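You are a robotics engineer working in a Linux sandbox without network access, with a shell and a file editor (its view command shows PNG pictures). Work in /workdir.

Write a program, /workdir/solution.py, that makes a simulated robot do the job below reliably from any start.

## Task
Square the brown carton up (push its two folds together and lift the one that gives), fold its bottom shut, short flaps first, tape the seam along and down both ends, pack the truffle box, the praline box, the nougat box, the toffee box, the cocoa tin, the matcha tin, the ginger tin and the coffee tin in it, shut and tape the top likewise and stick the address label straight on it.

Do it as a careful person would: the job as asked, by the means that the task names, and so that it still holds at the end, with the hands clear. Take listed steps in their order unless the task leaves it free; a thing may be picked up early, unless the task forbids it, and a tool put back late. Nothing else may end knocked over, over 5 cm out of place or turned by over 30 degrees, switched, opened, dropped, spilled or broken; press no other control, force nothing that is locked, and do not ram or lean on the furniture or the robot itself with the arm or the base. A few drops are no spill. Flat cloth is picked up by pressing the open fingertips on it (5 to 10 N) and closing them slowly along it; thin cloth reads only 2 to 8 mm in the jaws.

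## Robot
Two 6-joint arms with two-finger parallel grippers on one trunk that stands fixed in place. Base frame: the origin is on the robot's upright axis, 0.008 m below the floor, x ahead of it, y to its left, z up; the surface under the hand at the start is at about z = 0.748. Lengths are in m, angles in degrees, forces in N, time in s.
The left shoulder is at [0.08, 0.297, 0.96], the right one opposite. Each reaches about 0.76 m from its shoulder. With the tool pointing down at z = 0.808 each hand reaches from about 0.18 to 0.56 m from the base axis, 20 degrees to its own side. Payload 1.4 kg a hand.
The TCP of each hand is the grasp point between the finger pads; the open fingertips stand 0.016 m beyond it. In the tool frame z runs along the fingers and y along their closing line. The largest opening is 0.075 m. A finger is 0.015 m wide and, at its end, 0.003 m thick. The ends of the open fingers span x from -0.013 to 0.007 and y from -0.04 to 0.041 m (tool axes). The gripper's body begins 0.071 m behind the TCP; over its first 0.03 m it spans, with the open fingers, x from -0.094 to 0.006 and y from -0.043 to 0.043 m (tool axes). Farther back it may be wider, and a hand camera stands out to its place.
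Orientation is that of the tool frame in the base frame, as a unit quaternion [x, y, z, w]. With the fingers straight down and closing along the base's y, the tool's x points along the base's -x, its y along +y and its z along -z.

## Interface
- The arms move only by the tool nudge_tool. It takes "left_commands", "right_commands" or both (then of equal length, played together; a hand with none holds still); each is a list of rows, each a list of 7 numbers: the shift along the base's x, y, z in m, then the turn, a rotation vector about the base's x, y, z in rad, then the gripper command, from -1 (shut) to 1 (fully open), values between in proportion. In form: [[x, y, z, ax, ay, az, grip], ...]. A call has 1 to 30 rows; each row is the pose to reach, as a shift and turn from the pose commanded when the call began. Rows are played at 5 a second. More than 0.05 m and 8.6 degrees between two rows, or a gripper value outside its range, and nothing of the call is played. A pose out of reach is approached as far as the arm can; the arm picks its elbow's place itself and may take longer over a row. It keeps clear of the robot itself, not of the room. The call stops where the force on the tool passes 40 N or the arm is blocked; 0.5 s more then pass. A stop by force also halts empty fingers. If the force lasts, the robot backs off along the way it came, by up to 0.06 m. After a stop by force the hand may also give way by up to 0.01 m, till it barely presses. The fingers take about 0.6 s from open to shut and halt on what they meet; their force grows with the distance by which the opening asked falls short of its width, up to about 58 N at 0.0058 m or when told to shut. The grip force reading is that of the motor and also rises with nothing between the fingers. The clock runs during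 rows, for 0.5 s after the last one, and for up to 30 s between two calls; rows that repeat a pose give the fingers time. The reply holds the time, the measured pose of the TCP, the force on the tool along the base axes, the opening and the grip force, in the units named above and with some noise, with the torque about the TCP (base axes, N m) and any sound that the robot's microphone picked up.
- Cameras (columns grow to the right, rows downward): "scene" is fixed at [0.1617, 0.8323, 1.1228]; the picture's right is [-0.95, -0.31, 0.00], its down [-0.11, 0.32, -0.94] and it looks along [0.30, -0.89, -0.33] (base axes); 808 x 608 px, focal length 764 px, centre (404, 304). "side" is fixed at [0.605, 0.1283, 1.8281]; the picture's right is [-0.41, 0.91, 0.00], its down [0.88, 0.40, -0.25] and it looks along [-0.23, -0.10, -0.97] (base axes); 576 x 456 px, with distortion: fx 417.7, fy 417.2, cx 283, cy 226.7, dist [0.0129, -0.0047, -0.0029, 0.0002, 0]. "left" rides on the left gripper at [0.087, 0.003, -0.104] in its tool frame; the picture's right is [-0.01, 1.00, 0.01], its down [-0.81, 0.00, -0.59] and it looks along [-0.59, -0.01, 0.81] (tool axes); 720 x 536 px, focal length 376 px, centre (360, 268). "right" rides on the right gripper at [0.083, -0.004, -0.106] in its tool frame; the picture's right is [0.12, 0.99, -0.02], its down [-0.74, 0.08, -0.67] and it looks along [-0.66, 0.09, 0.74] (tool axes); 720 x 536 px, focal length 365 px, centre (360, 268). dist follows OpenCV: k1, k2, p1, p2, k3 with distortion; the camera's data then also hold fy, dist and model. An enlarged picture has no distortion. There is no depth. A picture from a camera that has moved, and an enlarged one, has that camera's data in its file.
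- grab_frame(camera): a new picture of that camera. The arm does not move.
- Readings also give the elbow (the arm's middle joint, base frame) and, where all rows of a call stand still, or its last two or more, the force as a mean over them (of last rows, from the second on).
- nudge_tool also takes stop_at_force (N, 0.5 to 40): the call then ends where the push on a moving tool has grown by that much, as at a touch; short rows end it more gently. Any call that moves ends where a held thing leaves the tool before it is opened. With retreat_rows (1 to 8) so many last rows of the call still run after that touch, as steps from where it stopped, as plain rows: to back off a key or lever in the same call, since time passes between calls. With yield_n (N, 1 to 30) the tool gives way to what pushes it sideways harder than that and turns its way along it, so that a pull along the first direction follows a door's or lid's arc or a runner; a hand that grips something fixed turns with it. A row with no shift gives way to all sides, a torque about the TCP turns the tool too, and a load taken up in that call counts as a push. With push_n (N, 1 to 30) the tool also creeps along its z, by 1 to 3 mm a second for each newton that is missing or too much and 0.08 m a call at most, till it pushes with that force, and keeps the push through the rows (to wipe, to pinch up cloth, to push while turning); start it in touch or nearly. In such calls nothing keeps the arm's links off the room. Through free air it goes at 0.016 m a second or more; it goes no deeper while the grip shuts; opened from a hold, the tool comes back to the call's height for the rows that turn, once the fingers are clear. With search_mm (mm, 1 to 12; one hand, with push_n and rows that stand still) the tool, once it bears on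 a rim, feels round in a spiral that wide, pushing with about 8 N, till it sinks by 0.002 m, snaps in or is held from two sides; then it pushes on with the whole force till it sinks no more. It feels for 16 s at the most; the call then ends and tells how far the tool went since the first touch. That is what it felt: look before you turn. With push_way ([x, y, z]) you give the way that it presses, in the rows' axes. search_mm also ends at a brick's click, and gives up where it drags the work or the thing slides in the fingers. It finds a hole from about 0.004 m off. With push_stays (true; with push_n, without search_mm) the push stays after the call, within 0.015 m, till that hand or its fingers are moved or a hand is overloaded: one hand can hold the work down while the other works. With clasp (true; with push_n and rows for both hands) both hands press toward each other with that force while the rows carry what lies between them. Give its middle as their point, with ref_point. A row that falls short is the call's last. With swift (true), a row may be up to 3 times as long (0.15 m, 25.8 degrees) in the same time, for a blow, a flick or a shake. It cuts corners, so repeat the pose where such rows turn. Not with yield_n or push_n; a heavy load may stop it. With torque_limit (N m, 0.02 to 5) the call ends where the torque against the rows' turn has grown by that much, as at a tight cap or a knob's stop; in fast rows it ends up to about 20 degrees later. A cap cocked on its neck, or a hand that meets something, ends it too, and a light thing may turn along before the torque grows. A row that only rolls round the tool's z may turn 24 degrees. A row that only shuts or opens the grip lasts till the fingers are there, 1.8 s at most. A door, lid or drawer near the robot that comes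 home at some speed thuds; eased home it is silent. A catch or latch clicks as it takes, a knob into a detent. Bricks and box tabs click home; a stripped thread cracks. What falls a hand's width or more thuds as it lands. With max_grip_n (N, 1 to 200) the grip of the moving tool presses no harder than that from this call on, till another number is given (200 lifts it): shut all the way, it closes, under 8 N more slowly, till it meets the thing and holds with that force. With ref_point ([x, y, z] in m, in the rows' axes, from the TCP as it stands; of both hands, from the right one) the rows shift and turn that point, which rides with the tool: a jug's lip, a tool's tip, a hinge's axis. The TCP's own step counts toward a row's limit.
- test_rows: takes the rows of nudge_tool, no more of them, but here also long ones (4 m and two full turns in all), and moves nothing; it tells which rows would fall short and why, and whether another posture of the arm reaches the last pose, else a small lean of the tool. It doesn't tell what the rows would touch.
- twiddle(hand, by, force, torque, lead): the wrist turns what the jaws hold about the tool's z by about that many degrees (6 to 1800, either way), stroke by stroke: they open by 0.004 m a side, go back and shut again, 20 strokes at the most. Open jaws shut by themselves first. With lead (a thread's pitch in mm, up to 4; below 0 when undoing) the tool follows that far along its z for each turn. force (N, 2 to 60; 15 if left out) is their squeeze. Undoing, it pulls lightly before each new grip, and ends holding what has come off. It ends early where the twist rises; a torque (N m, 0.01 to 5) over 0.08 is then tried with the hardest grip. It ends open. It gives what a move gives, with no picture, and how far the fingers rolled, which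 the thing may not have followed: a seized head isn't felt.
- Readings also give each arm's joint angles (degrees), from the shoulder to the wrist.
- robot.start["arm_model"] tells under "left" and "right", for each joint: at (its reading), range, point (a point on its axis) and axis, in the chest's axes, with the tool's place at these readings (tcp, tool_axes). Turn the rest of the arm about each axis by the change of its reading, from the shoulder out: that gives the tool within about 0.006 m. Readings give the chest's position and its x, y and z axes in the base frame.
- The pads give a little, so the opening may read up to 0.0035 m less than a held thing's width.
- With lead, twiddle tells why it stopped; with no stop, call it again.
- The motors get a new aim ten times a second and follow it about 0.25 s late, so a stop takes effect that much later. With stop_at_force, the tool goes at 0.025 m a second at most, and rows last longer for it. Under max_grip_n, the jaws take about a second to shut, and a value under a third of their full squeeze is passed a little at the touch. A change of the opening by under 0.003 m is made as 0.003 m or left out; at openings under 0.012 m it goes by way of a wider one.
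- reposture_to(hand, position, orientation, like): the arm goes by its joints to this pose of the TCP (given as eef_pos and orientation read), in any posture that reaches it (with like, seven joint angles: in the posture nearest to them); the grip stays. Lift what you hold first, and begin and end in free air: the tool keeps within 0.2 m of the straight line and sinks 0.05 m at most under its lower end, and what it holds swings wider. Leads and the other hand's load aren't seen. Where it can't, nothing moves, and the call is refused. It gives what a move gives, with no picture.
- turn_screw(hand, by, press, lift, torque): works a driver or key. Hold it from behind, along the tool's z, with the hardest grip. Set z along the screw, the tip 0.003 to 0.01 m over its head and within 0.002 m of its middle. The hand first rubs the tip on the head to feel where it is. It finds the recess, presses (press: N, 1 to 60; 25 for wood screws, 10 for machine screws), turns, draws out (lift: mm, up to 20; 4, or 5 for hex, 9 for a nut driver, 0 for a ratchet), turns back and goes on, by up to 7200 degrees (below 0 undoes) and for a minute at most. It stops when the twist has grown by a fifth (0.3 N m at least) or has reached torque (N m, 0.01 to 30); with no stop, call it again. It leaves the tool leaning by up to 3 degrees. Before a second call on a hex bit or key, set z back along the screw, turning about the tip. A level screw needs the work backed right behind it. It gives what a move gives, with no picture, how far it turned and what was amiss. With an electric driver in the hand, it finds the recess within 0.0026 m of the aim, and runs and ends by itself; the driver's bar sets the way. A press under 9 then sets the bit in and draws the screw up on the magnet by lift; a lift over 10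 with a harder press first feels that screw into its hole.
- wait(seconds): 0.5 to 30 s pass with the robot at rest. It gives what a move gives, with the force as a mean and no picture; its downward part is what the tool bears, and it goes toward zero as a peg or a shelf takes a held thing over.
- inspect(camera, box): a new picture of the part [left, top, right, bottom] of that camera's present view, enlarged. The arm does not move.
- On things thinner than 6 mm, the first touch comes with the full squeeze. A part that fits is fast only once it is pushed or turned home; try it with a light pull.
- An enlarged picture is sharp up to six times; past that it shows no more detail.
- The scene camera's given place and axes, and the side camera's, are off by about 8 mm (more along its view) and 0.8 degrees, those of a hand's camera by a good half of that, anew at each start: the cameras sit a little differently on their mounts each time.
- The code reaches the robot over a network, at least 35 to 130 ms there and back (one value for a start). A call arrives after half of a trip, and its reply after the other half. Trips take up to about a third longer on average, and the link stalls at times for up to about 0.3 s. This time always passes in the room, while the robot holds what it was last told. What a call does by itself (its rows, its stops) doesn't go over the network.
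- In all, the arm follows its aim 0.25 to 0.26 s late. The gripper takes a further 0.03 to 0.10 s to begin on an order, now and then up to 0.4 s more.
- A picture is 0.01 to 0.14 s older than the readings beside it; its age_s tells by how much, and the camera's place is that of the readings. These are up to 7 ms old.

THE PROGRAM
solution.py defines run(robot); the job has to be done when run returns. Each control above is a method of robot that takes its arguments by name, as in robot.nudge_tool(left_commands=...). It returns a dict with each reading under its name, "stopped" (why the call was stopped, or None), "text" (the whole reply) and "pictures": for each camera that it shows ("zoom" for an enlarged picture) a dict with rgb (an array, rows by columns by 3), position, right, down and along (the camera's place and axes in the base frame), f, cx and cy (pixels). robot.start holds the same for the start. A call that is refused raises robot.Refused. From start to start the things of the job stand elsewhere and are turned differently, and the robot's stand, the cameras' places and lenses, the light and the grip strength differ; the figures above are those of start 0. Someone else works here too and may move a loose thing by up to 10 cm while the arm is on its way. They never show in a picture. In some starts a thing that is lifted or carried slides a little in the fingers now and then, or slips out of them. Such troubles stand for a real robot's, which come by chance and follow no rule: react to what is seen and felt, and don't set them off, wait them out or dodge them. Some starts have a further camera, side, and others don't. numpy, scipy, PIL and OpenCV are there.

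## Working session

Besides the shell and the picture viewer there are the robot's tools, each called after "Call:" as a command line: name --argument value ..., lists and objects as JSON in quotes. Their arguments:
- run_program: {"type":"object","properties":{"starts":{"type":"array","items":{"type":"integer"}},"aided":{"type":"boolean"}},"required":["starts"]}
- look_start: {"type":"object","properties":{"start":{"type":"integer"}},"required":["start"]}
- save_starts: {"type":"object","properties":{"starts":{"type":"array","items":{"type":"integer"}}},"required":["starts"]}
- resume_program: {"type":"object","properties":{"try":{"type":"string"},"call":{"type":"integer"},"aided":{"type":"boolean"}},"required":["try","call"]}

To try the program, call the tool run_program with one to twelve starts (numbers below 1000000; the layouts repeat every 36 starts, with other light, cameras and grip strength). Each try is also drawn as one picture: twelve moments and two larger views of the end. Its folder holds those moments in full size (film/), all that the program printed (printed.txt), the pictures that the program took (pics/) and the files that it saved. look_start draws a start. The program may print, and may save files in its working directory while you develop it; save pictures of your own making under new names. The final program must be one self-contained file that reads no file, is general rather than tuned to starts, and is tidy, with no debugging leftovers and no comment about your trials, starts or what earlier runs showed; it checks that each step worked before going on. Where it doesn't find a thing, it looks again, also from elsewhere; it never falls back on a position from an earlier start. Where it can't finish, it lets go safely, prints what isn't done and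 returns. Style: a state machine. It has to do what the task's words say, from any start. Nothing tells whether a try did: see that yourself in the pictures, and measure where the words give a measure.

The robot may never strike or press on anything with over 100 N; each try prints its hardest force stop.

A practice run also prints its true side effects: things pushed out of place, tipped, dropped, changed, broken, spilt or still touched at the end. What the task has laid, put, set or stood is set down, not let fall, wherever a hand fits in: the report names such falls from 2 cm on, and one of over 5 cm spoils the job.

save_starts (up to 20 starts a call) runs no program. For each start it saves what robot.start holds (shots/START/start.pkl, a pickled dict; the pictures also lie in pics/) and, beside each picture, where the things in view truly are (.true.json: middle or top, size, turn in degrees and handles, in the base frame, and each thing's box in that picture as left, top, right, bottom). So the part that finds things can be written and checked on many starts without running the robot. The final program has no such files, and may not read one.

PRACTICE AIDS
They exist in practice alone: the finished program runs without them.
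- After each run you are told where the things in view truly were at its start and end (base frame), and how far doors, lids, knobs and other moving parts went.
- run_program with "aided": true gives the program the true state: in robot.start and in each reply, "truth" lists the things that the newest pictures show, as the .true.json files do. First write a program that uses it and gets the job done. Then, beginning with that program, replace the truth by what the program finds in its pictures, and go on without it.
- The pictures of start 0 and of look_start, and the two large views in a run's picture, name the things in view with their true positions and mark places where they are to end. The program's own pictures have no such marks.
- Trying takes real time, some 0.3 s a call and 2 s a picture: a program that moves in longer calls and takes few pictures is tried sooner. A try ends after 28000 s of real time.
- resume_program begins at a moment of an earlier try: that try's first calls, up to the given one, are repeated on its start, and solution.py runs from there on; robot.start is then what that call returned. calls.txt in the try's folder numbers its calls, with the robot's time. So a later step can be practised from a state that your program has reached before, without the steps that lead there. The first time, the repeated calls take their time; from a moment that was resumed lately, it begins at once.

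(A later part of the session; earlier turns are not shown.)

```bash
cd /workdir; cat src/3_see*.py src/4_things*.py
```

```text
# ---------------------------------------------------------------- pictures

def chroma(rgb):
    logs = np.log(rgb + 6)
    return np.stack([logs[..., 0] - logs[..., 1], logs[..., 2] - logs[..., 1]], -1)


def sample(image, pixels):
    rows = pixels.reshape(len(pixels), -1, 2).astype(np.float32)
    return cv2.remap(image, rows, None, cv2.INTER_LINEAR, borderMode=cv2.BORDER_REPLICATE).reshape(pixels.shape[:-1] + image.shape[2:])


class Colour:
    """Ranges of hue (degrees), of strength (0 to 1) and of lightness (the table's is 1)."""

    def __init__(self, hue=None, strength=(-1, 2), light=(-1, 9)):
        self.hue, self.strength, self.light = hue, strength, light

    def likeness(self, rgb):
        """1 for this colour, -1 for another, 0 where it is too dark to tell."""
        hue, strength, light = np.moveaxis(cv2.cvtColor(rgb.reshape(len(rgb), -1, 3), cv2.COLOR_RGB2HSV).reshape(rgb.shape), -1, 0)
        alike = np.minimum(np.minimum(strength - self.strength[0], self.strength[1] - strength) / .06,
                           np.minimum(light - self.light[0], self.light[1] - light) / .06)
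        if self.hue is None:
            return np.clip(alike, -1, 1)
        alike = np.minimum(alike, ((self.hue[1] - self.hue[0]) / 2 - np.abs(wrap(hue - sum(self.hue) / 2))) / 4)
        return np.clip(alike, -1, 1) * np.clip((light - .15) / .15, np.where(alike > 0, .4, 0), 1).astype(np.float32)


BROWN, RED, AMBER = Colour((20, 52), (.22, 2)), Colour((-8, 16), (.55, 2)), Colour((24, 44), (.58, 2))
NAVY, DARK = Colour((195, 235), (.12, 2), (-1, .8)), Colour(light=(-1, .55))
WHITE, CREAM = Colour(None, (-1, .15), (1.1, 9)), Colour(None, (-1, .3), (1.1, 9))


class View:
    """A picture, balanced on the grey table, and its camera (x right, y down, z along)."""
    COARSE = 6

    def __init__(self, data, arms, arm=None):
        rgb, self.f, self.centre = np.asarray(data['rgb'], np.uint8), data['f'], vec(data['cx'], data['cy']) - .5
        if data.get('dist') is not None:
            K, plain = (np.array([[self.f, 0, self.centre[0]], [0, fy, self.centre[1]], [0, 0, 1]]) for fy in (data['fy'], self.f))
            rgb = cv2.undistort(rgb, K, np.array(data['dist']), None, plain)
        self.rgb, self.size = cv2.GaussianBlur(rgb, (0, 0), .7), vec(*rgb.shape[1::-1])
        self.given = self.pose = Pose(data['position'], frame(data['along'], vec(*data['right'])))
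        self.arm, self.doubt = arm, np.repeat([.0015, .004], 3)
        if arm:
            self.read_q, self.mount = arm.read_q, arm.read_pose.inv() @ self.given
            self.pose = arm.camera(self.read_q, self.mount)
        self.gain, self.covered = self.balance(), self.cover(arms)

    def balance(self):
        few = self.rgb[::self.COARSE, ::self.COARSE].reshape(-1, 3).astype(np.float32)
        few = few[(few.max(1) < 250) & (few.max(1) > .5 * np.percentile(few.max(1), 85))]
        tints, grey, white = chroma(few), np.zeros(2), 170
        for width in (.25, .12, .06, .04):
            near = np.linalg.norm(tints - grey, axis=1) < width
            if near.sum() > 150:
                grey, white = np.median(tints[near], 0), np.median(few[near, 1])
        return (np.exp([-grey[0], 0, -grey[1]]) / white).astype(np.float32)

    def lattice(self):
        return np.stack(np.meshgrid(*(np.arange(0, n, self.COARSE) for n in self.size)), -1)

    def cover(self, arms):
        """A coarse picture of how far along each ray an arm is met."""
        rays = self.rays(self.lattice()).astype(np.float32)
        rays /= np.linalg.norm(rays, axis=2, keepdims=True)
        covered = np.full(rays.shape[:2], 9, np.float32)
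        for arm in arms:
            centres, radii = arm.chain.balls(arm.q, arm.hand())
            for centre, radius in zip(centres[0] - self.pose.p, radii + (.002 if arm is self.arm else .006)):
                far = norm(centre)
                if centre @ self.pose.R[:, 2] > .04 and far > radius:
                    np.minimum(covered, far, covered, where=rays @ centre.astype(np.float32) > math.sqrt(far ** 2 - radius ** 2))
        return covered

    def project(self, points, pose=None):
        pose = pose or self.pose
        q = (points - pose.p) @ pose.R
        return q[..., :2] / np.maximum(q[..., 2:], .002) * self.f + self.centre

    def rays(self, pixels, pose=None):
        flat_rays = (pixels - self.centre) / self.f
        return np.concatenate([flat_rays, np.ones_like(flat_rays[..., :1])], -1) @ (pose or self.pose).R.T

    def shows(self, points, pixels):
        """Which points lie in the picture with no arm before them."""
        inside = ((pixels >= 3) & (pixels <= self.size - 4)).all(-1)
        column, row = np.moveaxis(np.rint(np.where(inside[..., None], pixels, 0) / self.COARSE - .1).astype(int), -1, 0)
        return inside & (self.covered[row, column] > np.linalg.norm(points - self.pose.p, axis=-1))

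    def colours(self, pixels):
        return sample(self.rgb, pixels) * self.gain


# ---------------------------------------------------------------- seeking things on the table

CELL = .005
CELLS = np.moveaxis(np.mgrid[20:220, -180:160, :1][..., 0], 0, -1) * CELL


def votes(views, colour, height):
    """A map of the table: how much the pictures agree on this colour at this height."""
    points, total, count = CELLS + Z * height, 0, .5
    for view in views:
        pixels = view.project(points)
        seen = view.shows(points, pixels)
        total, count = total + colour.likeness(view.colours(pixels)) * seen, count + seen
    return (total / count).astype(np.float32)


def seek(probes, yaws, allowed=True):
    """The place, turn and score at which probes (a map, points, a weight) add up to most."""
    best = (None, 0, -np.inf)
    for yaw in yaws:
        score = 0
        for table, points, weight in probes:
            cells = np.rint(np.asarray(points)[:, :2] @ rot(Z, yaw)[:2, :2].T / CELL).astype(int)
            n = np.abs(cells).max()
            kernel = np.zeros((2 * n + 1, 2 * n + 1), np.float32)
            np.add.at(kernel, tuple(cells.T + n), weight / len(cells))
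            score = score + cv2.filter2D(table, -1, kernel, borderType=cv2.BORDER_CONSTANT)
        score = np.where(allowed, score, -9)
        cell = np.unravel_index(score.argmax(), score.shape)
        if score[cell] > best[2]:
            best = (CELLS[cell], yaw, float(score[cell]))
    return best


def oblong(x0, x1, y0, y1):
    return np.array([(x0, y0), (x1, y0), (x1, y1), (x0, y1)])


def disc(x, y, radius, n=20):
    return np.array([(x + radius * cos(a), y + radius * sin(a)) for a in np.arange(n) * 360 / n])


def line(a, b):
    return np.linspace(a, b, int(math.dist(a, b) / CELL) + 1, endpoint=False)


def border(outline):
    """Points along an outline."""
    return np.vstack([line(a, b) for a, b in zip(outline, np.roll(outline, -1, 0))])


def filled(outline):
    """Points all over a convex outline."""
    middle = outline.mean(0)
    return np.vstack([border(middle + (outline - middle) * s) for s in (.2, .4, .6, .8, 1)])


# ---------------------------------------------------------------- fitting shapes to pictures

class Solid:
    """A prism: a convex outline (anticlockwise in the pose's xy) between two heights. A fluted one has a cut edge on top."""

    def __init__(self, pose, outline, low, high, colour=None, fluted=False):
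        self.n, self.colour, self.fluted = len(outline), colour, fluted
        corners = np.empty((2, self.n, 3))
        corners[..., :2], corners[0, :, 2], corners[1, :, 2] = outline, low, high
        self.corners, self.up = pose @ corners.reshape(-1, 3), pose.R[:, 2]

    @cached_property
    def faces(self):
        """Outward normals and offsets of the sides, then of the bottom and the top."""
        low = self.corners[:self.n]
        normals = np.cross(np.roll(low, -1, 0) - low, self.up)
        normals = np.vstack([normals / np.linalg.norm(normals, axis=1)[:, None], -self.up, self.up])
        return normals, (normals * np.vstack([low, low[0], self.corners[self.n]])).sum(1)

    def rim(self, eye):
        """Pairs of corners between a face that the eye sees and one that it doesn't."""
        normals, offsets = self.faces
        seen, n = normals @ eye > offsets, self.n
        pairs = [(i, i + n) for i in range(n) if seen[i] != seen[i - 1]]
        return pairs + [(i + k * n, (i + 1) % n + k * n) for k in (0, 1) for i in range(n) if seen[i] != seen[n + k]]

    def met(self, eye, rays):
        """How far along each ray it is met (infinite for a miss)."""
        normals, offsets = self.faces
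        slope = rays @ normals.T
        t = (offsets - normals @ eye) / np.where(np.abs(slope) < 1e-9, 1e-9, slope)
        enter, leave = np.where(slope < 0, t, 0).max(-1), np.where(slope < 0, np.inf, t).min(-1)
        return np.where(enter < leave, enter, np.inf)


class Marks:
    """Points on the outlines and cut edges of solids, as far as a camera sees them."""

    def __init__(self, solids, view, pose, step):
        self.solids, self.view = solids, view
        corners, first, lines = np.vstack([s.corners for s in solids]), 0, []
        for k, solid in enumerate(solids):
            if solid.colour:
                lines += [(first + i, first + i, first + j, first + j, k, 0) for i, j in solid.rim(pose.p)]
            if solid.fluted and unit(pose.p - solid.corners[4]) @ solid.up > .2:
                lines.append((first + 4, first + 5, first + 6, first + 7, k, 1))
            first += len(solid.corners)
        lines = np.array(lines, int).reshape(-1, 6)
        p, q = corners[lines[:, :2]].mean(1), corners[lines[:, 2:4]].mean(1)
        length = np.linalg.norm(q - p, axis=1)
        counts = np.clip(length * view.f / np.linalg.norm((p + q) / 2 - pose.p, axis=1) / step + .5, 0, 40).astype(int)
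        line = np.repeat(np.arange(len(lines)), counts)
        share = (np.arange(len(line)) - (np.cumsum(counts) - counts)[line] + .5) / counts[line]
        self.ends, self.weights = lines[line, :4], np.column_stack([1 - share, 1 - share, share, share]) / 2
        points, owners, fluted = self.points(corners), lines[line, 4], lines[line, 5] > 0
        pixels, depth = view.project(points, pose), (points - pose.p) @ pose.R[:, 2]
        along = view.project(points + ((q - p) / length[:, None])[line] * .001, pose) - pixels
        normals = along[:, ::-1] * (1, -1) / (np.linalg.norm(along, axis=1)[:, None] + 1e-9)
        inward = view.project(np.array([s.corners.mean(0) for s in solids])[owners] * .02 + points * .98, pose)
        normals *= np.where(((pixels - inward) * normals).sum(1) < 0, -1, 1)[:, None]
        keep, rays = view.shows(points, pixels), view.rays(np.stack([pixels, pixels + normals * 1.2]), pose)
        for solid in solids:
            straight, beside = solid.met(pose.p, rays)
            alike = np.array([s.colour is solid.colour for s in solids])[owners]
            keep &= (straight > depth - .003) & (np.isinf(beside) | ~alike | fluted)
        self.ends, self.weights, self.pixels, self.normals, self.owners, self.fluted, self.depth = (
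            k[keep] for k in (self.ends, self.weights, pixels, normals, owners, fluted, depth))

    def points(self, corners):
        return (corners[self.ends] * self.weights[..., None]).sum(1)

    def offsets(self, reach):
        """How far along each normal the picture has that edge, and how plainly (0 to 1)."""
        view, fluted, span = self.view, self.fluted, int(np.clip(reach / 2, 3, 8))
        steps = np.arange(-reach - span - 1, reach + span + 2)
        lines = self.pixels[:, None] + self.normals[:, None] * steps[:, None]
        rgb, response = view.colours(lines), np.zeros(lines.shape[:2], np.float32)
        kernel = np.sign(np.arange(span, -span - 1, -1.))[None] / (2 * span)
        for colour in {self.solids[k].colour for k in set(self.owners[~fluted])}:
            mine = np.array([s.colour is colour for s in self.solids])[self.owners] & ~fluted
            response[mine] = cv2.filter2D(colour.likeness(rgb[mine]), -1, kernel) * 2 - .7
        if fluted.any():
            across = self.normals[fluted, None, None, ::-1] * (1, -1) * view.f / self.depth[fluted, None, None, None]
            band = view.colours(lines[fluted][:, :, None] + across * np.linspace(-.006, .006, 13)[:, None])
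            light = band.max(-1)
            ripple = np.abs(np.diff(light, axis=2)).mean(2) / (light.mean(2) + .1) * (BROWN.likeness(band.mean(2)) > -.2)
            response[fluted] = np.tanh(cv2.GaussianBlur(ripple, (0, 1), 1.5) * 6) * 1.3 - .3
        i = (response - .3 * (steps / reach) ** 2 - 9 * (np.abs(steps) > reach)).argmax(1)
        rows, near = np.arange(len(i))[:, None], np.clip(i[:, None] + np.arange(-2, 3), 1, len(steps) - 2)
        slope = np.linalg.norm(np.diff(rgb, axis=1), axis=2)
        peak = np.where(fluted[:, None], response[rows, near], (slope[:, 1:] + slope[:, :-1])[rows, near - 1])
        peak = (peak - peak.min(1)[:, None]) ** 2 + 1e-9
        return (steps[near] * peak).sum(1) / peak.sum(1), np.clip(response[rows[:, 0], i] * 1.5, 0, 1)


class Fit:
    """Adjusts a shape's numbers, and each camera within its doubt, until the shape's edges lie on the pictures'."""

    def __init__(self, shape, guess, doubt, views, reaches=(28, 18, 12, 8, 5, 4, 3), step=9, cameras=None):
        n, cameras = len(guess), cameras or (lambda x: [view.pose for view in views])
        start, doubt = np.r_[guess, np.zeros(6 * len(views))], np.concatenate([doubt] + [v.doubt for v in views])
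        x = start.copy()
        for reach in reaches:
            solids, poses = shape(x[:n]), cameras(x[:n])
            corners = np.vstack([s.corners for s in solids])
            varied = [(np.vstack([s.corners for s in shape(y)]), cameras(y)) for y in x[:n] + np.diag(doubt[:n]) * .01]
            J, miss, trust, self.found = [np.zeros((0, len(x)))], [[]], [[]], []
            for k, view in enumerate(views):
                own = slice(n + 6 * k, n + 6 * k + 6)
                slip = twist(x[own])
                marks = Marks(solids, view, poses[k] @ slip, step)
                if not len(marks.pixels):
                    continue
                offset, plain = marks.offsets(reach)
                points, rows = marks.points(corners), np.zeros((len(offset), len(x)))
                shifted = [view.project(marks.points(c), p[k] @ slip) for c, p in varied]
                shifted += [view.project(points, poses[k] @ twist(y)) for y in x[own] + np.diag(view.doubt) * .01]
                rows[:, np.r_[:n, own]] = (((np.array(shifted) - marks.pixels) * marks.normals).sum(2) * 100).T
                J, miss, trust = J + [rows], miss + [offset], trust + [plain]
                self.found.append((marks, offset, plain))
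            J, miss, trust = np.vstack(J), np.concatenate(miss), np.concatenate(trust)
            change = np.zeros(len(x))
            for width in reach * np.array([1, .6, .4, .3, .25, .25]):
                weighed = J.T * (trust / (1 + ((miss - J @ change) / width) ** 2) ** 2 / (1 + width) ** 2 / 3)
                change = np.linalg.solve(weighed @ J + np.eye(len(x)), weighed @ miss + (start - x) / doubt)
            x += change * doubt
        agree = trust * (np.abs(miss - J @ change) < 1.5)
        self.x, self.count, self.share = x[:n], float(agree.sum()), float(agree.sum() / max(len(agree), 1))
        self.solids = shape(self.x)
        self.cameras = {view: pose @ twist(slip) for view, pose, slip in zip(views, cameras(self.x), x[n:].reshape(-1, 6))}

    def overlap(self, colour):
        """1 if the shape has this colour all over and nothing right beside it has, else less by the share that differs."""
        wrong, area = 0, 0
        for view, pose in self.cameras.items():
            pixels = view.lattice()[::2, ::2]
            rays = view.rays(pixels, pose)
            far = np.min([solid.met(pose.p, rays) for solid in self.solids], 0) * np.linalg.norm(rays, axis=2)
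            seen, inside, alike = view.covered[::2, ::2] > np.minimum(far, 2), np.isfinite(far), colour.likeness(view.colours(pixels))
            beside = (cv2.dilate(inside.astype(np.uint8), np.ones((7, 7))) > 0) & ~inside
            wrong, area = wrong + (seen & (inside & (alike < -.5) | beside & (alike > .6))).sum(), area + (seen & inside).sum()
        return (area - wrong) / (area + 5)


# ---------------------------------------------------------------- the things on the table

class Table:
    """The table top, with its frame at the near left corner."""
    WIDTH = 1.275

    def __init__(self, views, height):
        dark, w = votes(views, DARK, height), self.WIDTH
        edges = [np.vstack([line((-d, 0), (-d, -w)), line((0, d), (.25, d)), line((0, -w - d), (.25, -w - d))]) for d in (.01, -.01)]
        place, yaw, self.score = seek([(dark, edges[0], 1), (dark, edges[1], -1)], range(-15, 16))
        self.z, self.pose = height, flat(place + Z * height, yaw)

    def inside(self, points):
        """How far points lie within the edges."""
        x, y, _ = np.moveaxis(self.pose.inv() @ points, -1, 0)
        return np.minimum(x, np.minimum(-y, y + self.WIDTH))

    def blocks(self, sunk=0):
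        return [Block(self.pose @ Pose((.4, -self.WIDTH / 2, -.1 - sunk)), (.41, self.WIDTH / 2 + .01, .1))]


class Thing:
    """Something that stands upright, with its frame at its foot."""
    SURE, TURN = .65, 4

    def __init__(self, name):
        self.name, self.pose = name, None

    def find(self, views, height, allowed):
        """Seek it all over the allowed part of the table."""
        place, yaw, score = seek(self.probes(lambda colour, z: votes(views, colour, height + z)), self.YAWS, allowed)
        return score > self.SURE and self.refine(views, flat(place + Z * height, yaw))

    def refine(self, views, guess):
        """Measure it near a guess. Tells whether it is there."""
        fit = Fit(lambda x: self.solids(flat(x[:3], x[3])), [*guess.p, guess.yaw], (.01, .01, .0015, self.TURN), views, step=6)
        there = fit.share > .33 and fit.count > 12
        if there:
            self.pose = flat(fit.x[:3], fit.x[3])
        return there

    def balls(self, pose):
        return np.column_stack([pose @ self.BALLS[:, :3], self.BALLS[:, 3]])


class Good(Thing):
    """A box or tin to be packed. If it has fallen on its side, its lid faces along x."""
    HEIGHT, WEIGHT, WIDTHS, BALANCE, BALLS = .0365, .4, (.03, .068), vec(0, 0, .018), np.array([(0, 0, .018, .028)])
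    ON_SIDE = Pose((-HEIGHT / 2, 0, .0232), rot(Y, 90))

    def __init__(self, name, colour):
        super().__init__(name)
        self.colour, self.packed, self.lying = colour, False, False

    @property
    def square(self):
        return self.lying or isinstance(self, Box)

    def body(self, pose):
        return pose @ self.ON_SIDE if self.lying else pose


class Box(Good):
    YAWS, TURN, SURE = range(0, 90, 10), 15, .5
    OUTLINE = oblong(-.023, .023, -.023, .023)

    def probes(self, votes_at):
        top = votes_at(self.colour, self.HEIGHT - .004)
        return [(votes_at(self.colour, .015), filled(self.OUTLINE * .7), .7), (top, border(self.OUTLINE * .8), .5),
                (top, border(self.OUTLINE * 1.35), -.5), (top, disc(0, 0, .05), -.3)]

    def solids(self, pose):
        return [Solid(self.body(pose), self.OUTLINE, 0, .036, self.colour)]

    def blocks(self):
        return [Block(self.body(self.pose) @ Pose(Z * .018), (.023, .023, .018))]


class Tin(Good):
    YAWS, TURN = (0,), .01

    def probes(self, votes_at):
        lid, body = votes_at(CREAM, self.HEIGHT), votes_at(self.colour, self.HEIGHT - .007)
        return [(lid, filled(disc(0, 0, .012)), .6), (lid, disc(0, 0, .028), -.4), (body, disc(0, 0, .021), .7),
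                (votes_at(self.colour, .012), disc(0, 0, .01), .3), (body, disc(0, 0, .045), -.7)]

    def solids(self, pose):
        pose = self.body(pose)
        return [Solid(pose, disc(0, 0, .0233), 0, .037, self.colour), Solid(pose, disc(0, 0, .018, 16), .037, .0372, CREAM)]

    def blocks(self):
        return [Block(self.body(self.pose) @ flat(Z * .0185, yaw), (.0215, .0125, .0185)) for yaw in (0, 60, 120)]


def all_goods():
    return [Box('truffle box', Colour((148, 188), (.33, 2))), Box('praline box', Colour((200, 235), (.4, 2))),
            Box('nougat box', Colour((315, 357), (.3, .8))), Box('toffee box', Colour((16, 37), (.6, 2))),
            Tin('cocoa tin', RED), Tin('matcha tin', Colour((62, 105), (.38, 2))),
            Tin('ginger tin', Colour((32, 54), (.55, 2))), Tin('coffee tin', Colour(light=(-1, .36)))]


class Gun(Thing):
    """The tape gun, lying on its side: x runs from the handle to the nose."""
    YAWS, WIDTHS = range(-180, 180, 5), (.012, .03)
    ROLLER, ROLLER_RADIUS, BALANCE, WEIGHT = vec(.1422, -.052, .03), .0115, vec(.015, 0, .029), 4.4
    HANDLE, ROLL, HUB = oblong(-.153, -.024, -.0272, -.0078), disc(.036, .0095, .0537, 28), disc(.036, .0095, .0373, 24)
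    BALLS = np.array([(*p, .029, .028) for p in disc(.038, .009, .028, 8)]
                     + [(.1422, -.052, z, .0115) for z in (.012, .029, .044)]
                     + [(x, y, z, r) for x, y, r in ((.122, -.036, .012), (.1, -.04, .014)) for z in (.014, .041)]
                     + [(x, -.0175, .027, .014) for x in np.linspace(-.141, -.03, 6)])

    def probes(self, votes_at):
        red, amber, handle = votes_at(RED, .052), votes_at(AMBER, .045), votes_at(RED, .03)
        return [(red, filled(disc(.036, .0095, .03)), .5), (amber, disc(.036, .0095, .047), .5),
                (handle, line((-.145, -.0175), (-.03, -.0175)), .7)]

    def solids(self, pose):
        return [Solid(pose, self.ROLL, .003, .052, AMBER), Solid(pose, self.HUB, .052, .0525, RED),
                Solid(pose, self.HANDLE, .0125, .043, RED), Solid(pose, oblong(.08, .154, -.064, -.02), 0, .056)]

    def blocks(self):
        return [Block(self.pose @ flat((.036, .0095, .027), yaw), (.05, .029, .027)) for yaw in (0, 60, 120)] + [
            Block(self.pose @ Pose((.118, -.04, .027)), (.036, .024, .027)),
            Block(self.pose @ Pose((-.085, -.0175, .022)), (.069, .011, .022))]


class Feeder(Thing):
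    """The label feeder. Its frame lies under the middle of the label, x away from the label's free end."""
    YAWS, HEIGHT = range(-180, 180, 5), .075

    def probes(self, votes_at):
        white, navy = votes_at(WHITE, self.HEIGHT), votes_at(NAVY, self.HEIGHT - .005)
        rim = [line((0, .047), (.075, .047)), line((.075, .047), (.075, -.047)), line((.075, -.047), (0, -.047))]
        return [(white, filled(oblong(-.045, .025, -.028, .028)), .6), (white, border(oblong(-.06, .04, -.042, .042)), -.4),
                (navy, np.vstack(rim), .6)]

    def solids(self, pose):
        return Label('').solids(pose + Z * self.HEIGHT) + [Solid(pose, oblong(-.025, .092, -.06, .06), 0, self.HEIGHT - .002, DARK)]

    def blocks(self):
        return [Block(self.pose @ Pose((.033, 0, .037)), (.059, .06, .037))]


class Label(Thing):
    """The address label. Its balls are the room that it takes as it hangs from the jaws."""
    WEIGHT, WIDTHS, BALANCE, TURN = 0, (-1, .005), vec(0, 0, 0), 8
    BALLS = np.array([(x, y, z, .014) for x, z in ((0, -.005), (.035, -.02)) for y in (-.02, .02)])

    def solids(self, pose):
        return [Solid(pose, oblong(-.05, .031, -.0325, .0325), 0, .0003, WHITE)]


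class Card(Thing):
    """The instruction card that leans behind the work, with its frame in the middle of its lower edge."""
    YAWS, SURE = range(-40, 41, 2), .5

    def probes(self, votes_at):
        cream = votes_at(CREAM, 0)
        ends = [line((.01, side * .235), (.01, side * .26)) for side in (1, -1)]
        return [(cream, filled(oblong(.01, .04, -.21, .21)), 1), (cream, line((-.012, -.22), (-.012, .22)), -.5),
                (cream, np.vstack(ends), -.3)]

    def solids(self, pose):
        return [Solid(pose @ Pose(R=rot(Y, -60)), oblong(0, .3, -.21, .21), 0, .001, CREAM)]

    def blocks(self):
        return [Block(self.pose @ Pose(R=rot(Y, -60)) @ Pose((.15, 0, -.08)), (.155, .215, .082))]
```

```bash
cd /workdir; cat src/7_cell.py src/8_moving.py
```

```text
# ---------------------------------------------------------------- knowing where things are

TABLE_ABOUT = .745


def check(condition, trouble):
    if not condition:
        raise Trouble(trouble)


def spread(Q, first, count):
    """So many postures that differ most from each other, in a short order."""
    chosen = [first]
    for _ in range(count):
        chosen.append(Q[np.min([np.linalg.norm((Q - q) * (1, 1, 1, 1, 1.3, .6), axis=1) for q in chosen], 0).argmax()])
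    order = [chosen.pop(0)]
    while chosen:
        order.append(chosen.pop(int(np.argmin([np.abs(q - order[-1]).max() for q in chosen]))))
    return order[1:]


def raised(arm, yaw, lean=0, out=.27, z=1.):
    """A pose well above the table, at a bearing from the arm's base."""
    return Pose(vec(*arm.chain.base[:2], z) + heading(yaw) * out, rot(Z, yaw) @ rot(Y, -lean) @ DOWN)


class Cell(Rig):
    """The robot, with what it has seen of the things around it."""

    def __init__(self, robot):
        super().__init__(robot, robot.start['arm_model'])
        self.goods, self.gun, self.feeder, self.card = all_goods(), Gun('tape gun'), Feeder('label feeder'), Card('card')
        self.table, self.carton, self.likely, self.views, self.scene_error = None, None, [], [], Pose()
        self.mounts = {arm: View(robot.start['pictures'][arm.name], [], arm).mount for arm in self.arms}

    def loose(self):
        """The things that stand on the table and may be put elsewhere."""
        things = [good for good in self.goods if not good.packed] + [self.gun]
        return [thing for thing in things if thing.pose and thing not in (self.left.held, self.right.held)]

    def fixed(self):
        return [block for thing in (self.table, self.feeder, self.card) if thing.pose for block in thing.blocks()]

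    def blocks(self, *without):
        return self.fixed() + [block for thing in self.loose() + [self.carton] if thing not in without for block in thing.blocks()]

    def look(self, arm=None):
        """A new picture from a hand's camera, or from the scene camera."""
        camera = arm.name if arm else 'scene'
        view = View(self.call('grab_frame', camera=camera)['pictures'][camera], self.arms, arm)
        if not arm:
            view.pose = view.given @ self.scene_error
        return view

    def viewpoints(self, arm, target, distances, blocks, steep=.5):
        """Postures in which the hand's camera sees a point over its fingers."""
        mount = self.mounts[arm]
        sight = mount.R @ unit(vec(0, -.25, 1))
        R = ATTITUDES[(ATTITUDES @ sight)[:, 2] < -steep]
        P = np.vstack([target - R @ (mount.p + sight * distance) for distance in distances])
        Q, margin = arm.chain.solve_all(P, np.tile(R, (len(distances), 1, 1)))
        Q = Q[margin > 10]
        Q = Q[self.space(arm, blocks, Arm.FULL, bool(self.other(arm).held)).gaps(Q) > .018] if len(Q) else Q
        check(len(Q), f'the {arm.name} hand finds no place to look from')
        return Q

    def aim_camera(self, arm, target, cost):
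        """Bring a hand to the posture of least cost from which it sees a point."""
        self.move(arm, arm.chain.pose(min(self.viewpoints(arm, target, (.22, .3), self.blocks()), key=cost)), Arm.FULL)

    def overview(self):
        """Pictures of the whole table."""
        views, low = [], [Block(Pose((.6, 0, TABLE_ABOUT)), (.45, .9, .11))]
        for how in [(yaw, 0, .3, 1.) for yaw in (35, 0, -35)] + [(yaw, 15, .32, 1.08) for yaw in (-30, -5, 25)]:
            self.travel({arm: raised(arm, *how) for arm in self.arms}, low, Arm.FULL)
            views += [self.look(arm) for arm in self.arms]
        return views + [self.look()], low

    def calibrate(self):
        """Find the flat carton, look at it from many postures and work out the errors of arms and cameras from that."""
        views, low = self.overview()
        brown, sheet = votes(views, BROWN, TABLE_ABOUT), oblong(-1, 1, -1, 1) * (LONG + SHORT, WALL + 2 * FLAP) / 2
        place, yaw, score = seek([(brown, filled(sheet * .95), 1), (brown, border(sheet * 1.12), -.5)], range(-150, -29, 3))
        check(score > .5, 'the flat carton is not in sight')
        low += [Block(Pose((place[0] + .37, 0, .9)), (.2, .6, .17)), Block(Pose((.5, 0, 1)), (.5, .015, .5))]
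        tours = [spread(self.viewpoints(arm, place + vec(0, arm.side * .06, TABLE_ABOUT), (.26, .31, .36), low, .55), arm.q, 8)
                 for arm in self.arms]
        for postures in zip(*tours):
            self.travel({arm: arm.chain.pose(q) for arm, q in zip(self.arms, postures)}, low[:2])
            views += [self.look(arm) for arm in self.arms]

        def cameras(x):
            errors = dict(zip(self.arms, x[4:34].reshape(2, -1)))
            return [v.arm.camera(v.read_q, v.mount, errors[v.arm]) if v.arm else v.given @ twist(x[34:]) for v in views]

        flat_carton, doubt = Carton(corner=2), np.r_[np.radians([1, .7, .7, 2, 2, 3]), np.repeat([.007, .004, .007], 3)]
        fit = Fit(lambda x: flat_carton.placed(x[:3], x[3], True).solids(), np.r_[place[:2], TABLE_ABOUT, yaw, np.zeros(36)],
                  np.r_[.03, .03, .015, 5, doubt, doubt, .006, .006, [.012] * 4], views, (45, 30, 18, 10, 6, 4, 3), 16, cameras)
        check(fit.share > .5, 'the pictures of the flat carton do not agree')
        for arm, errors in zip(self.arms, fit.x[4:34].reshape(2, -1)):
            arm.calibrate(errors)
        for view, pose in zip(views, cameras(fit.x)):
            view.pose = pose
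        self.scene_error, self.carton = twist(fit.x[34:]), flat_carton.placed(fit.x[:3], fit.x[3], True)
        self.table = Table(views, fit.x[2])
        return views

    def find(self, thing, views):
        allowed = self.table.inside(CELLS) > -.03
        for other in self.loose():
            if other is not thing and isinstance(thing, Good):
                allowed &= np.min([block.distance(CELLS + Z * (self.table.z + .02)) for block in other.blocks()], 0) > .012
        return thing.find(views, self.table.z, allowed)

    def search(self, thing, arm, around):
        """Look for a thing from several sides."""
        views = []
        for q in spread(self.viewpoints(arm, around, (.32, .4), self.blocks()), arm.q, 4):
            self.move(arm, arm.chain.pose(q), Arm.FULL)
            views += [self.look(arm)] + [self.look()] * (not views)
            if len(views) > 2 and self.find(thing, views):
                return
        raise Trouble(f'the {thing.name} is not to be found')

    def relocate(self, thing, arm, guess):
        """Measure a thing from a hand, and search for it if it is not near a guess. Tells whether it was."""
        thing.pose = guess
        there = thing.refine([self.look(arm)], guess)
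        if not there:
            self.search(thing, arm, guess.p)
        return there

    def confirm(self, thing, arm):
        """Measure a thing from the hand that is about to take it. Returns how it lies against where it was thought to."""
        thought = thing.pose
        if not self.relocate(thing, arm, thought):
            raise Moved(f'the {thing.name} was not where it had been')
        if norm(thing.pose.p - thought.p) > .015 or angle(thing.pose.R, thought.R) > 12:
            raise Moved(f'the {thing.name} has shifted')
        return thing.pose @ thought.inv()

    def fit_carton(self, views, guess):
        """How well the pictures bear out a carton near a guess (over 1 where they do), that carton and the cameras' places."""
        def carton(x):
            return guess.changed(None, x[4], **dict(zip(guess.folds, x[5:]))).placed(x[:3], x[3], guess.lying)

        fit = Fit(lambda x: carton(x).solids(), [*guess.middle[:2], self.table.z, guess.pose.yaw, guess.corner, *guess.folds.values()],
                  [.02, .02, .002, 8, .01 if guess.closed else 12, 6, 6, 6, 6], views, (36, 24, 16, 10, 6, 4, 3))
        return fit.overlap(BROWN) + .4 * fit.share, carton(fit.x), fit.cameras

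    def seek_carton(self, views):
        """Guesses of the carton anywhere on the table, standing or lying."""
        carton, guesses = self.carton, []
        for lying, corner in ((False, 90), (True, 90)) if carton.closed else ((False, 75), (True, 75), (True, 35), (True, 3)):
            model = carton.changed(None, corner).placed(vec(0, 0, 0), 0, lying)
            high = model.points().max(0)
            brown, outline = votes(views, BROWN, self.table.z + high[2] * .6), oblong(-1, 1, -1, 1) * high[:2]
            for yaws in np.arange(-180, 0, 6).reshape(3, -1):
                place, yaw, _ = seek([(brown, filled(outline * .85), 1), (brown, border(outline * 1.2), -.5)], yaws,
                                     self.table.inside(CELLS) > 0)
                guesses.append(model.placed(place + Z * self.table.z, carton.pose.yaw + wrap(yaw - carton.pose.yaw, 180), lying))
        return guesses

    def see_carton(self, *others):
        """Look at the carton from both sides and measure it, beginning at the thought state and at other likely ones."""
        target, arms = self.carton.points().mean(0), [arm for arm in self.arms if not arm.held]
        blocks = self.blocks() + [Block(Pose((.5, np.clip(target[1], -.08, .08), 1)), (.5, .03, .5))]
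        for outward, enough in ((-5, 1.04), (20, 1)):
            goals = {}
            for arm in arms:
                Q, usual = self.viewpoints(arm, target, (.36, .42), blocks), arm.solve(raised(arm, arm.side * outward, 20, .3, 1.1))[0]
                goals[arm] = arm.chain.pose(Q[np.linalg.norm((Q - usual) * (2, 1, 1, 1, 1, .5), axis=1).argmin()])
            self.travel(goals, self.blocks(), Arm.FULL)
            *_, scene = views = [self.look(arm) for arm in arms] + [self.look()]
            scene.doubt = scene.doubt * (1 + len(arms))
            fits = [self.fit_carton(views, guess) for guess in (self.carton, *others)]
            if max(fit[0] for fit in fits) < 1.13:
                fits += [self.fit_carton(views, guess) for guess in self.seek_carton(views)]
                fits.append(self.fit_carton(views, max(fits, key=lambda fit: fit[0])[1]))
            quality, carton, cameras = max(fits, key=lambda fit: fit[0])
            if quality > enough:
                self.carton, self.views, self.scene_error = carton, views, scene.given.inv() @ cameras[scene]
                scene.pose = cameras[scene]
                return carton
        raise Trouble('the carton is not to be made out')

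    def confirm_carton(self, within=.014):
        """With the hands where they are, make sure that the carton has stayed in its place. Returns it as it is seen."""
        quality, carton, _ = self.fit_carton([self.look(arm) for arm in self.arms if arm.held is not self.gun] + [self.look()], self.carton)
        if quality < .97 or np.abs(carton.points() - self.carton.points())[:, :2].max() > within:
            raise Moved('the carton has shifted')
        return carton.placed(vec(*carton.foot[:2], self.table.z), carton.pose.yaw, carton.lying)

    def move(self, arm, pose, opening=None, swept=None):
        """Bring one hand to a pose. The other one makes way if it is idle."""
        other, goals = self.other(arm), {arm: pose}
        swept = swept or arm.balls(arm.solve(pose)[0], arm.hand(opening))
        if not other.busy and gap_between(swept, other.balls())[0] < .02:
            goals[other] = raised(other, other.side * 35)
        self.travel(goals, self.blocks(), {arm: opening})

    def approach(self, *steps, opening=None):
        """Bring hands to where their steps begin."""
        if len(steps) == 1:
            self.move(steps[0].arm, steps[0].aims[0].pose, opening, steps[0].swept)
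        else:
            self.travel({step.arm: step.aims[0].pose for step in steps}, self.blocks(), opening)
        self.settle(*(step.arm for step in steps))


# ---------------------------------------------------------------- moving things about

def gap_to(points, radii, blocks):
    return min((block.distance(points) - radii).min() for block in blocks)


def zone_of(*parts, wider=0.):
    """Balls (x, y, z, radius) for the room that cartons and steps take."""
    return np.vstack([np.column_stack([part.swept[0][0], part.swept[1] - .02]) if isinstance(part, Step)
                      else np.pad(part.points(), ((0, 0), (0, 1)), constant_values=.008 + wider) for part in parts])


def between(a, b, share, lift=0.):
    """The carton part of the way from one rest to another, with its lowest edge so high over the table."""
    yaw, roll = a.pose.yaw + wrap(b.pose.yaw - a.pose.yaw) * share, 90 * (a.lying + (int(b.lying) - a.lying) * share)
    carton = a.changed(tip_at(a.middle + (b.middle - a.middle) * share, rot(Z, yaw) @ rot(X, roll), vec(0, 0, -WALL / 2)))
    return a.changed(carton.pose + Z * (a.foot[2] + lift - carton.foot[2]))


class Mover(Cell):
    """Takes, carries and puts down the goods, the gun and the carton."""

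    def __init__(self, robot):
        super().__init__(robot)
        self.gun_home, self.gun_turned, self.places, self.reserved, self.blocked = None, False, [], NOWHERE, Counter()

    def grid(self, xs, ys, step=.02):
        points = np.array([(x, y, self.table.z) for x in np.arange(*xs, step) for y in np.arange(*ys, step)])
        return points[self.table.inside(points) > 0]

    def surroundings(self):
        """What the carton and the hands have to keep clear of; the goods can be put aside."""
        return self.fixed() + (self.gun.blocks() if self.gun_turned and not self.right.held else [])

    def room_for(self, carton):
        points = carton.points()
        return min((self.table.inside(points).min() + .035) / .04, gap_to(points, 0, self.surroundings()[1:] + ROBOT) / .025, 1)

    def in_the_way(self, zone):
        return [thing for thing in self.loose() if gap_to(zone[:, :3], zone[:, 3], thing.blocks()) < .008]

    def by_distance(self, things):
        return sorted(things, key=lambda thing: norm(thing.pose.p - self.left.chain.base))

    def make_room(self, zone):
        """Put aside whatever stands in a zone. Tells whether there was any."""
        things = self.in_the_way(zone)
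        for thing in self.by_distance(things):
            if thing is self.gun:
                self.turn_gun(zone)
            else:
                self.shift_good(thing, zone)
        return bool(things)

    def grasp(self, thing, step, opening, force):
        arm = step.arm
        self.approach(step, opening=opening)
        slip = self.confirm(thing, arm)
        above, there = (aim.within(slip) for aim in step.aims)
        self.go({arm: [above, there]}, speed=.07, hold=1)
        self.settle(arm, tolerance=.002, tries=3)
        check(norm(arm.lag()) < .007, f'the hand does not get down to the {thing.name}')
        self.jaws(arm, 0, hold=5, max_grip_n=force)
        check(thing.WIDTHS[0] < arm.width < thing.WIDTHS[1], f'the {thing.name} is not in the jaws')
        arm.held, arm.grip = thing, thing.pose.inv() @ there.pose

    def lift(self, arm):
< truncated lines 280-290 >
....settle(arm, tries=2)
        self.go({arm: step.aims[-1].exerting(-Z * (arm.held.WEIGHT + .8))}, speed=.03, hold=1)

    def release(self, arm, opening):
        thing, pose = arm.held, arm.pose @ arm.grip.inv()
        thing.pose, arm.held = flat((*pose.p[:2], self.table.z), pose.yaw), None
        self.go({arm: arm.aim.exerting(opening=opening)}, hold=3)

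    def put_down(self, step, opening):
        self.approach(step)
        self.lower(step)
        self.release(step.arm, opening)
        self.back_off({step.arm: Z * .07})

    # the goods

    def picking(self, good, tilt, short=0., askew=False, least=0.):
        return picking_plan(good.square, tilt, short, askew).best(self.left, good.pose, self.blocks(good), None, least)

    def take_good(self, good, step):
        askew = good.square and abs(wrap(bearing(step.aims[1].pose.R[:, 1]) - good.pose.yaw, 90)) > 5
        self.grasp(good, step, Arm.FULL if askew else .064, 10)

    def drag_good(self, good):
        arm, top = self.left, good.pose.p + Z * (2 * Good.ON_SIDE.p[2] if good.lying else Good.HEIGHT)
        step = dragging_plan().best(arm, flat(top, bearing(top - arm.chain.base)), self.blocks(good))
        check(step.merit > 0, f'the hand cannot get at the {good.name}')
        self.approach(step, opening=0)
        slip = self.confirm(good, arm) @ top - top
        above, on, near = (aim + slip for aim in step.aims)
        self.go({arm: [above, on]}, speed=.04, hold=2)
        self.go({arm: [near, near.exerting() + Z * .03]}, speed=.03, hold=1)
        self.relocate(good, arm, good.pose + (near.pose.p - on.pose.p) * .9)

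    def shift_good(self, good, zone=NOWHERE):
        """Put a good where it is handy and out of the way, upright if that can be. One too far to grip is drawn nearer."""
        arm = self.left
        step = righting_plan().best(arm, good.pose, self.blocks(good), None, .2) if good.lying else Step()
        if step.merit > 0:
            self.take_good(good, step)
            arm.grip, good.lying = Good.ON_SIDE.inv() @ arm.grip, False
        else:
            grip = pick_best([(1 - tilt / 100 - short * 15, (tilt, short, not good.lying)) for tilt in (0, 15, 30, 40, 47) for short in (0, .007)],
                             lambda grip, least: self.picking(good, *grip, max(least, .15)).merit)
            if not grip:
                return self.drag_good(good)
            self.take_good(good, self.picking(good, *grip))
        self.lift(arm)
        self.set_good_aside(zone)

    def set_good_aside(self, zone=NOWHERE):
        arm, blocks, spots = self.left, self.blocks(), self.grid((.2, .66), (-.1, .75), .015)
        far = np.linalg.norm((spots - arm.chain.base)[:, :2], axis=1)
        free = np.min([block.distance(spots + Z * .02) for block in blocks[1:] + ROBOT], 0)
        worth = np.min([(free - .036) / .03, (self.table.inside(spots) - .035) / .02, (self.clearance(zone)(spots) - .044) / .02], 0)
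        worth = np.clip(worth, 0, 1) * (1 - (np.abs(far - .35) / .14) ** 2) * np.clip((self.clearance(self.reserved)(spots) - .03) / .025, .4, 1)
        plan = Plan([(arm.held.lying * abs(wrap(yaw, 180)) / 40, [Aim(flat(Z * z, yaw) @ arm.grip) for z in (.05, 0)])
                     for yaw in range(0, 360, 15)], .064)
        spot = pick_best([(w, flat(spot, bearing(spot - arm.chain.base))) for w, spot in zip(worth, spots) if w > 0],
                         lambda spot, least: plan.best(arm, spot, blocks, None, least).merit)
        check(spot, f'there is no room to put the {arm.held.name} aside')
        self.put_down(plan.best(arm, spot, blocks), min(arm.width + .018, Arm.FULL))

    def clearance(self, zone):
        """A function that tells how far points on the table are from the low part of a zone."""
        free, origin = np.ones(CELLS.shape[:2], np.uint8), CELLS[0, 0, :2]
        for x, y, _, radius in (zone[zone[:, 2] - zone[:, 3] < self.table.z + .08] - (*origin, 0, 0)) / CELL:
            cv2.circle(free, (round(y), round(x)), round(radius), 0, -1)
        far = cv2.distanceTransform(free, cv2.DIST_L2, 5) * CELL
        return lambda points: far[tuple(np.moveaxis(np.clip((points[..., :2] - origin) / CELL + .5, 0, vec(*far.shape) - 1).astype(int), -1, 0))]

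    # the tape gun

    def gun_step(self, pose, reverse, cartons=()):
        return gun_plan(reverse).best(self.right, pose, self.blocks(self.gun) + [block for carton in cartons for block in carton.blocks()])

    def take_gun(self, reverse):
        step = self.gun_step(self.gun.pose, reverse)
        check(step.merit > 0, 'the hand cannot get at the tape gun')
        self.grasp(self.gun, step, .045, 200)
        self.gun_home = self.gun_home or self.gun.pose
        self.lift(self.right)

    def nudge_gun(self):
        """Push the gun ahead until the hand has room at its handle."""
        arm, gun = self.right, self.gun
        far = next((far for far in (.02, .03, .04, .05, .06, .08) if self.gun_step(gun.pose @ Pose(X * (far - .008)), False).merit > .3), None)
        step = nudging_plan(far).best(arm, gun.pose, self.blocks(gun)) if far else Step()
        check(step.merit > 0, 'the hand cannot get at the tape gun')
        self.approach(step, opening=0)
        slip = self.confirm(gun, arm)
        self.gun_home = self.gun_home or gun.pose
        _, behind, ahead = (aim.within(slip) for aim in step.aims)
        self.go({arm: [behind, ahead.exerting(gun.pose.R[:, 0] * 2)]}, speed=.04, hold=1)
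        self.settle(arm, tolerance=.004, tries=1)
        self.back_off({arm: Z * .06 - gun.pose.R[:, 0] * .02})
        self.relocate(gun, arm, gun.pose @ Pose(X * far))

    def gun_spot(self, zone, grips):
        """A free place for the gun in which the hand reaches it with these grips."""
        blocks, gun, choices = self.blocks(self.gun)[1:] + ROBOT, self.gun, []
        handles, needed, wanted = self.grid((.16, .6), (-.8, .1), .015), self.clearance(zone), self.clearance(self.reserved)
        for yaw in range(-180, 180, 8):
            R = rot(Z, yaw)
            places = handles - R @ vec(-.03, 0, 0)
            reach = np.min([self.right.chain.solve_all(places + R @ grip.p + Z * z, np.tile(R @ grip.R, (len(places), 1, 1)))[1]
                            for grip in map(gun_grip, grips) for z in (0, .06)], 0)
            places, reach = places[reach > 4], reach[reach > 4]
            centres = places[:, None] + gun.BALLS[:, :3] @ R.T
            free = np.min([(block.distance(centres) - gun.BALLS[:, 3]).min(1) for block in blocks], 0)
            worth = np.min([np.minimum(reach / 16, 1), (free - .004) / .02, (self.table.inside(centres[:, :15]).min(1) - .01) / .03,
                            ((needed(centres) - gun.BALLS[:, 3]).min(1) - .012) / .025], 0)
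            worth *= np.clip((wanted(centres) - gun.BALLS[:, 3]).min(1) / .025, .3, 1)
            worth *= 1 - np.linalg.norm(places - gun.pose.p, axis=1) * .4 - (places[:, 1] + .8) * .4
            choices += [(w, Pose(place, R)) for w, place in zip(worth, places) if w > 0]
        return pick_best(choices, lambda pose, _: min(self.gun_step(pose, reverse, self.places).merit for reverse in grips))

    def turn_gun(self, zone=NOWHERE):
        """Lay the gun where it can be taken either way round, or at least out of the way."""
        turned = self.gun_spot(zone, (False, True))
        spot = turned or self.gun_spot(zone, (False,))
        check(spot, 'there is no room to lay the tape gun')
        ahead, reverse = (self.gun_step(self.gun.pose, reverse).merit > .1 for reverse in (False, True))
        reverse = bool(reverse and turned and not ahead)
        if not ahead and not reverse:
            self.nudge_gun()
        self.take_gun(reverse)
        self.lay_gun(spot)
        self.gun_turned = bool(turned)

    def home_for_gun(self, carton):
        """The gun's own place, or one close by that the hand has more room at, and its merit with the carton here."""
        blocks, column = self.fixed() + carton.blocks(), [Block(flat(carton.foot, carton.pose.yaw), (LONG / 2, SHORT / 2, 1))]

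        def merit(pose, least=0.):
            balls = self.gun.balls(pose)
            room = min(gap_to(balls[:, :3], balls[:, 3], column) / .04, gap_to(balls[:, :3], balls[:, 3], blocks[1:]) / .01)
            return min(room, gun_plan(False).best(self.right, pose, blocks, None, least).merit) if room > least else 0

        pose = pick_best([(1 - norm((x, y)) * 20 - abs(turn) / 50, self.gun_home @ flat((x, y, 0), turn)) for x, y, turn in product(
            (-.01, 0, .01, .02, .03), (-.01, 0, .01), (-16, -8, 0, 8, 16))], merit, .6)
        return pose, merit(pose) if pose else 0

    def lay_gun(self, pose):
        arm = self.right
        self.put_down(Step(1, arm, [Aim(pose @ arm.grip + Z * z) for z in (.045, 0)], arm.hand()), .045)

    # the carton

    def carrying(self, carton, goal, least=0.):
        """The best pinch of a flap by which the carton gets to a goal, and the carton on that way."""
        leads = (20, 20, 20, 20, 16, 10, 0) if carton.lying else (0,) * 5
        shares = np.linspace(0, 1, len(leads))
        stages = [between(carton, goal, share, .008 * carton.lying * (0 < share < 1)) for share in shares]
        blocks, frames = self.surroundings(), [stage.pose for stage in stages[:1] + stages]
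        room = min(min(gap_to(stage.points(), 0, blocks[1:] + ROBOT) for stage in stages[1:]) / .015, 1)
        if room <= least:
            return Step(), stages
        step = finest(pinch_plan(side, round(carton.corner), leads).best(arm, frames, blocks, None, least)
                      for arm in self.arms for side in (('back',) if carton.lying else SIDES + ENDS * carton.closed)
                      if abs(carton.folds[side]) < 25)
        step.merit = min(step.merit, room)
        return step, stages

    def goal_toward(self, carton, target):
        """Where to stand the carton next: at the target if one carry gets it there, else as near as can be."""
        choices = [(1 - abs(wrap(yaw - carton.pose.yaw)) / 900, (target.foot, yaw)) for yaw in (target.pose.yaw, target.pose.yaw + 180)]
        choices += [(.45 - norm(foot - target.foot) - abs(wrap(yaw - target.pose.yaw, 180)) / 500, (foot, yaw))
                    for foot in self.grid((.28, .58), (-.2, .2), .04) for yaw in carton.pose.yaw + np.arange(-60, 61, 20)]

        def merit(choice, least):
            goal = carton.placed(*choice)
            room = self.room_for(goal)
            return room if room <= least else min(room, self.carrying(carton, goal, least)[0].merit)

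        choice = pick_best(choices, merit, .7)
        return choice and carton.placed(*choice)

    def fit_for_standing(self, carton, target, least=0.):
        """How well a lying carton can be stood up, at best right at the target."""
        goals = ((1, target.foot, target.pose.yaw), (.7, carton.foot + carton.pose.R[:, 2] * .03, carton.pose.yaw))
        return max(worth * self.carrying(carton, carton.placed(foot, yaw), least)[0].merit for worth, foot, yaw in goals)

    def sliding(self, start, goal, least=0.):
        frames = [flat(carton.foot, carton.pose.yaw) for carton in (between(start, goal, share) for share in (0, 0, 0, 0, .25, .5, .75, 1))]
        blocks = self.table.blocks(.011) + self.surroundings()[1:]
        shape = round(start.corner), start.lying, start.closed, *(round(fold / 45) * 45 for fold in start.folds.values())
        return [sliding_plan(arm.side, *shape).best(arm, frames, blocks, None, least) for arm in self.arms]

    def sliding_goal(self, start, fitness):
        """The nearest place that is fit, to which both hands can slide the carton."""
        def merit(choice, least):
            goal = start.placed(*choice, start.lying)
            value = self.room_for(goal)
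            if value > least:
                value = min(value, fitness(goal, least))
            return min(value, *(step.merit * 1.5 for step in self.sliding(start, goal, least / 1.5))) if value > least else value

        choice = pick_best([(1 - norm(foot - start.foot) * 2 - abs(turn) / 150, (foot, start.pose.yaw + turn))
                            for foot in self.grid((.34, .56), (-.16, .2), .03) for turn in (-30, -15, 0, 15)], merit, .6)
        check(choice, 'there is no room to slide the carton to')
        return start.placed(*choice, start.lying)

    def next_rest(self, carton, target):
        """Where the carton goes next on its way to a target, and the steps and stages of that move."""
        if carton.lying and self.fit_for_standing(carton, target) < .4:
            goal = self.sliding_goal(carton, lambda goal, least: self.fit_for_standing(goal, target, least))
            return goal, self.sliding(carton, goal), [between(carton, goal, share) for share in (.3, .6, 1)]
        goal = self.goal_toward(carton, target)
        check(goal, 'the hands cannot carry the carton from where it is')
        step, stages = self.carrying(carton, goal)
        return goal, [step], stages[1:]

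    def slide(self, goal):
        """Take the carton between both hands and slide it over the table."""
        steps = self.sliding(self.carton, goal)
        check(min(step.merit for step in steps) > 0, 'the hands cannot slide the carton')
        self.make_room(zone_of(*steps, goal, between(self.carton, goal, .5)))
        self.approach(*steps, opening=0)
        self.confirm_carton()
        self.carton, self.likely = goal, [self.carton]
        self.go({step.arm: step.aims[1:4] for step in steps}, speed=.04, hold=1)
        self.go({step.arm: step.aims[4:] for step in steps}, speed=.05, spin=15, hold=1)
        self.back_off({arm: -goal.pose.R[:, 0] * arm.side * .025 + Z * .01 for arm in self.arms})

    def pinch(self, *steps):
        self.approach(*steps, opening=.045)
        self.confirm_carton()
        self.go({step.arm: step.aims[1] for step in steps}, speed=.06, hold=1)
        self.settle(*(step.arm for step in steps), tolerance=.003)
        for step in steps:
            self.jaws(step.arm, 0, hold=4, max_grip_n=200)
            check(step.arm.width < .008, 'the flap is not in the jaws')

    def unpinch(self, *arms):
        self.go({arm: arm.aim.exerting(opening=.035) for arm in arms}, hold=3)
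        self.back_off({arm: Z * .03 - arm.aim.pose.R[:, 2] * .03 for arm in arms}, .06)

    def carry_toward(self, target):
        """Take the carton by a flap and stand it at the target, or else bring it nearer to that."""
        goal, steps, stages = self.next_rest(self.carton, target)
        if goal.lying:
            return self.slide(goal)
        step, = steps
        self.make_room(zone_of(step, *stages))
        self.pinch(step)
        self.carton, self.likely = goal.facing(target.pose.yaw), [self.carton]
        stopped = self.go({step.arm: step.aims[2:]}, speed=.07, spin=20, hold=2)
        self.settle(step.arm, tolerance=.004, tries=1)
        self.unpinch(step.arm)
        check(not stopped, f'the carton was not carried all the way: {stopped}')
```

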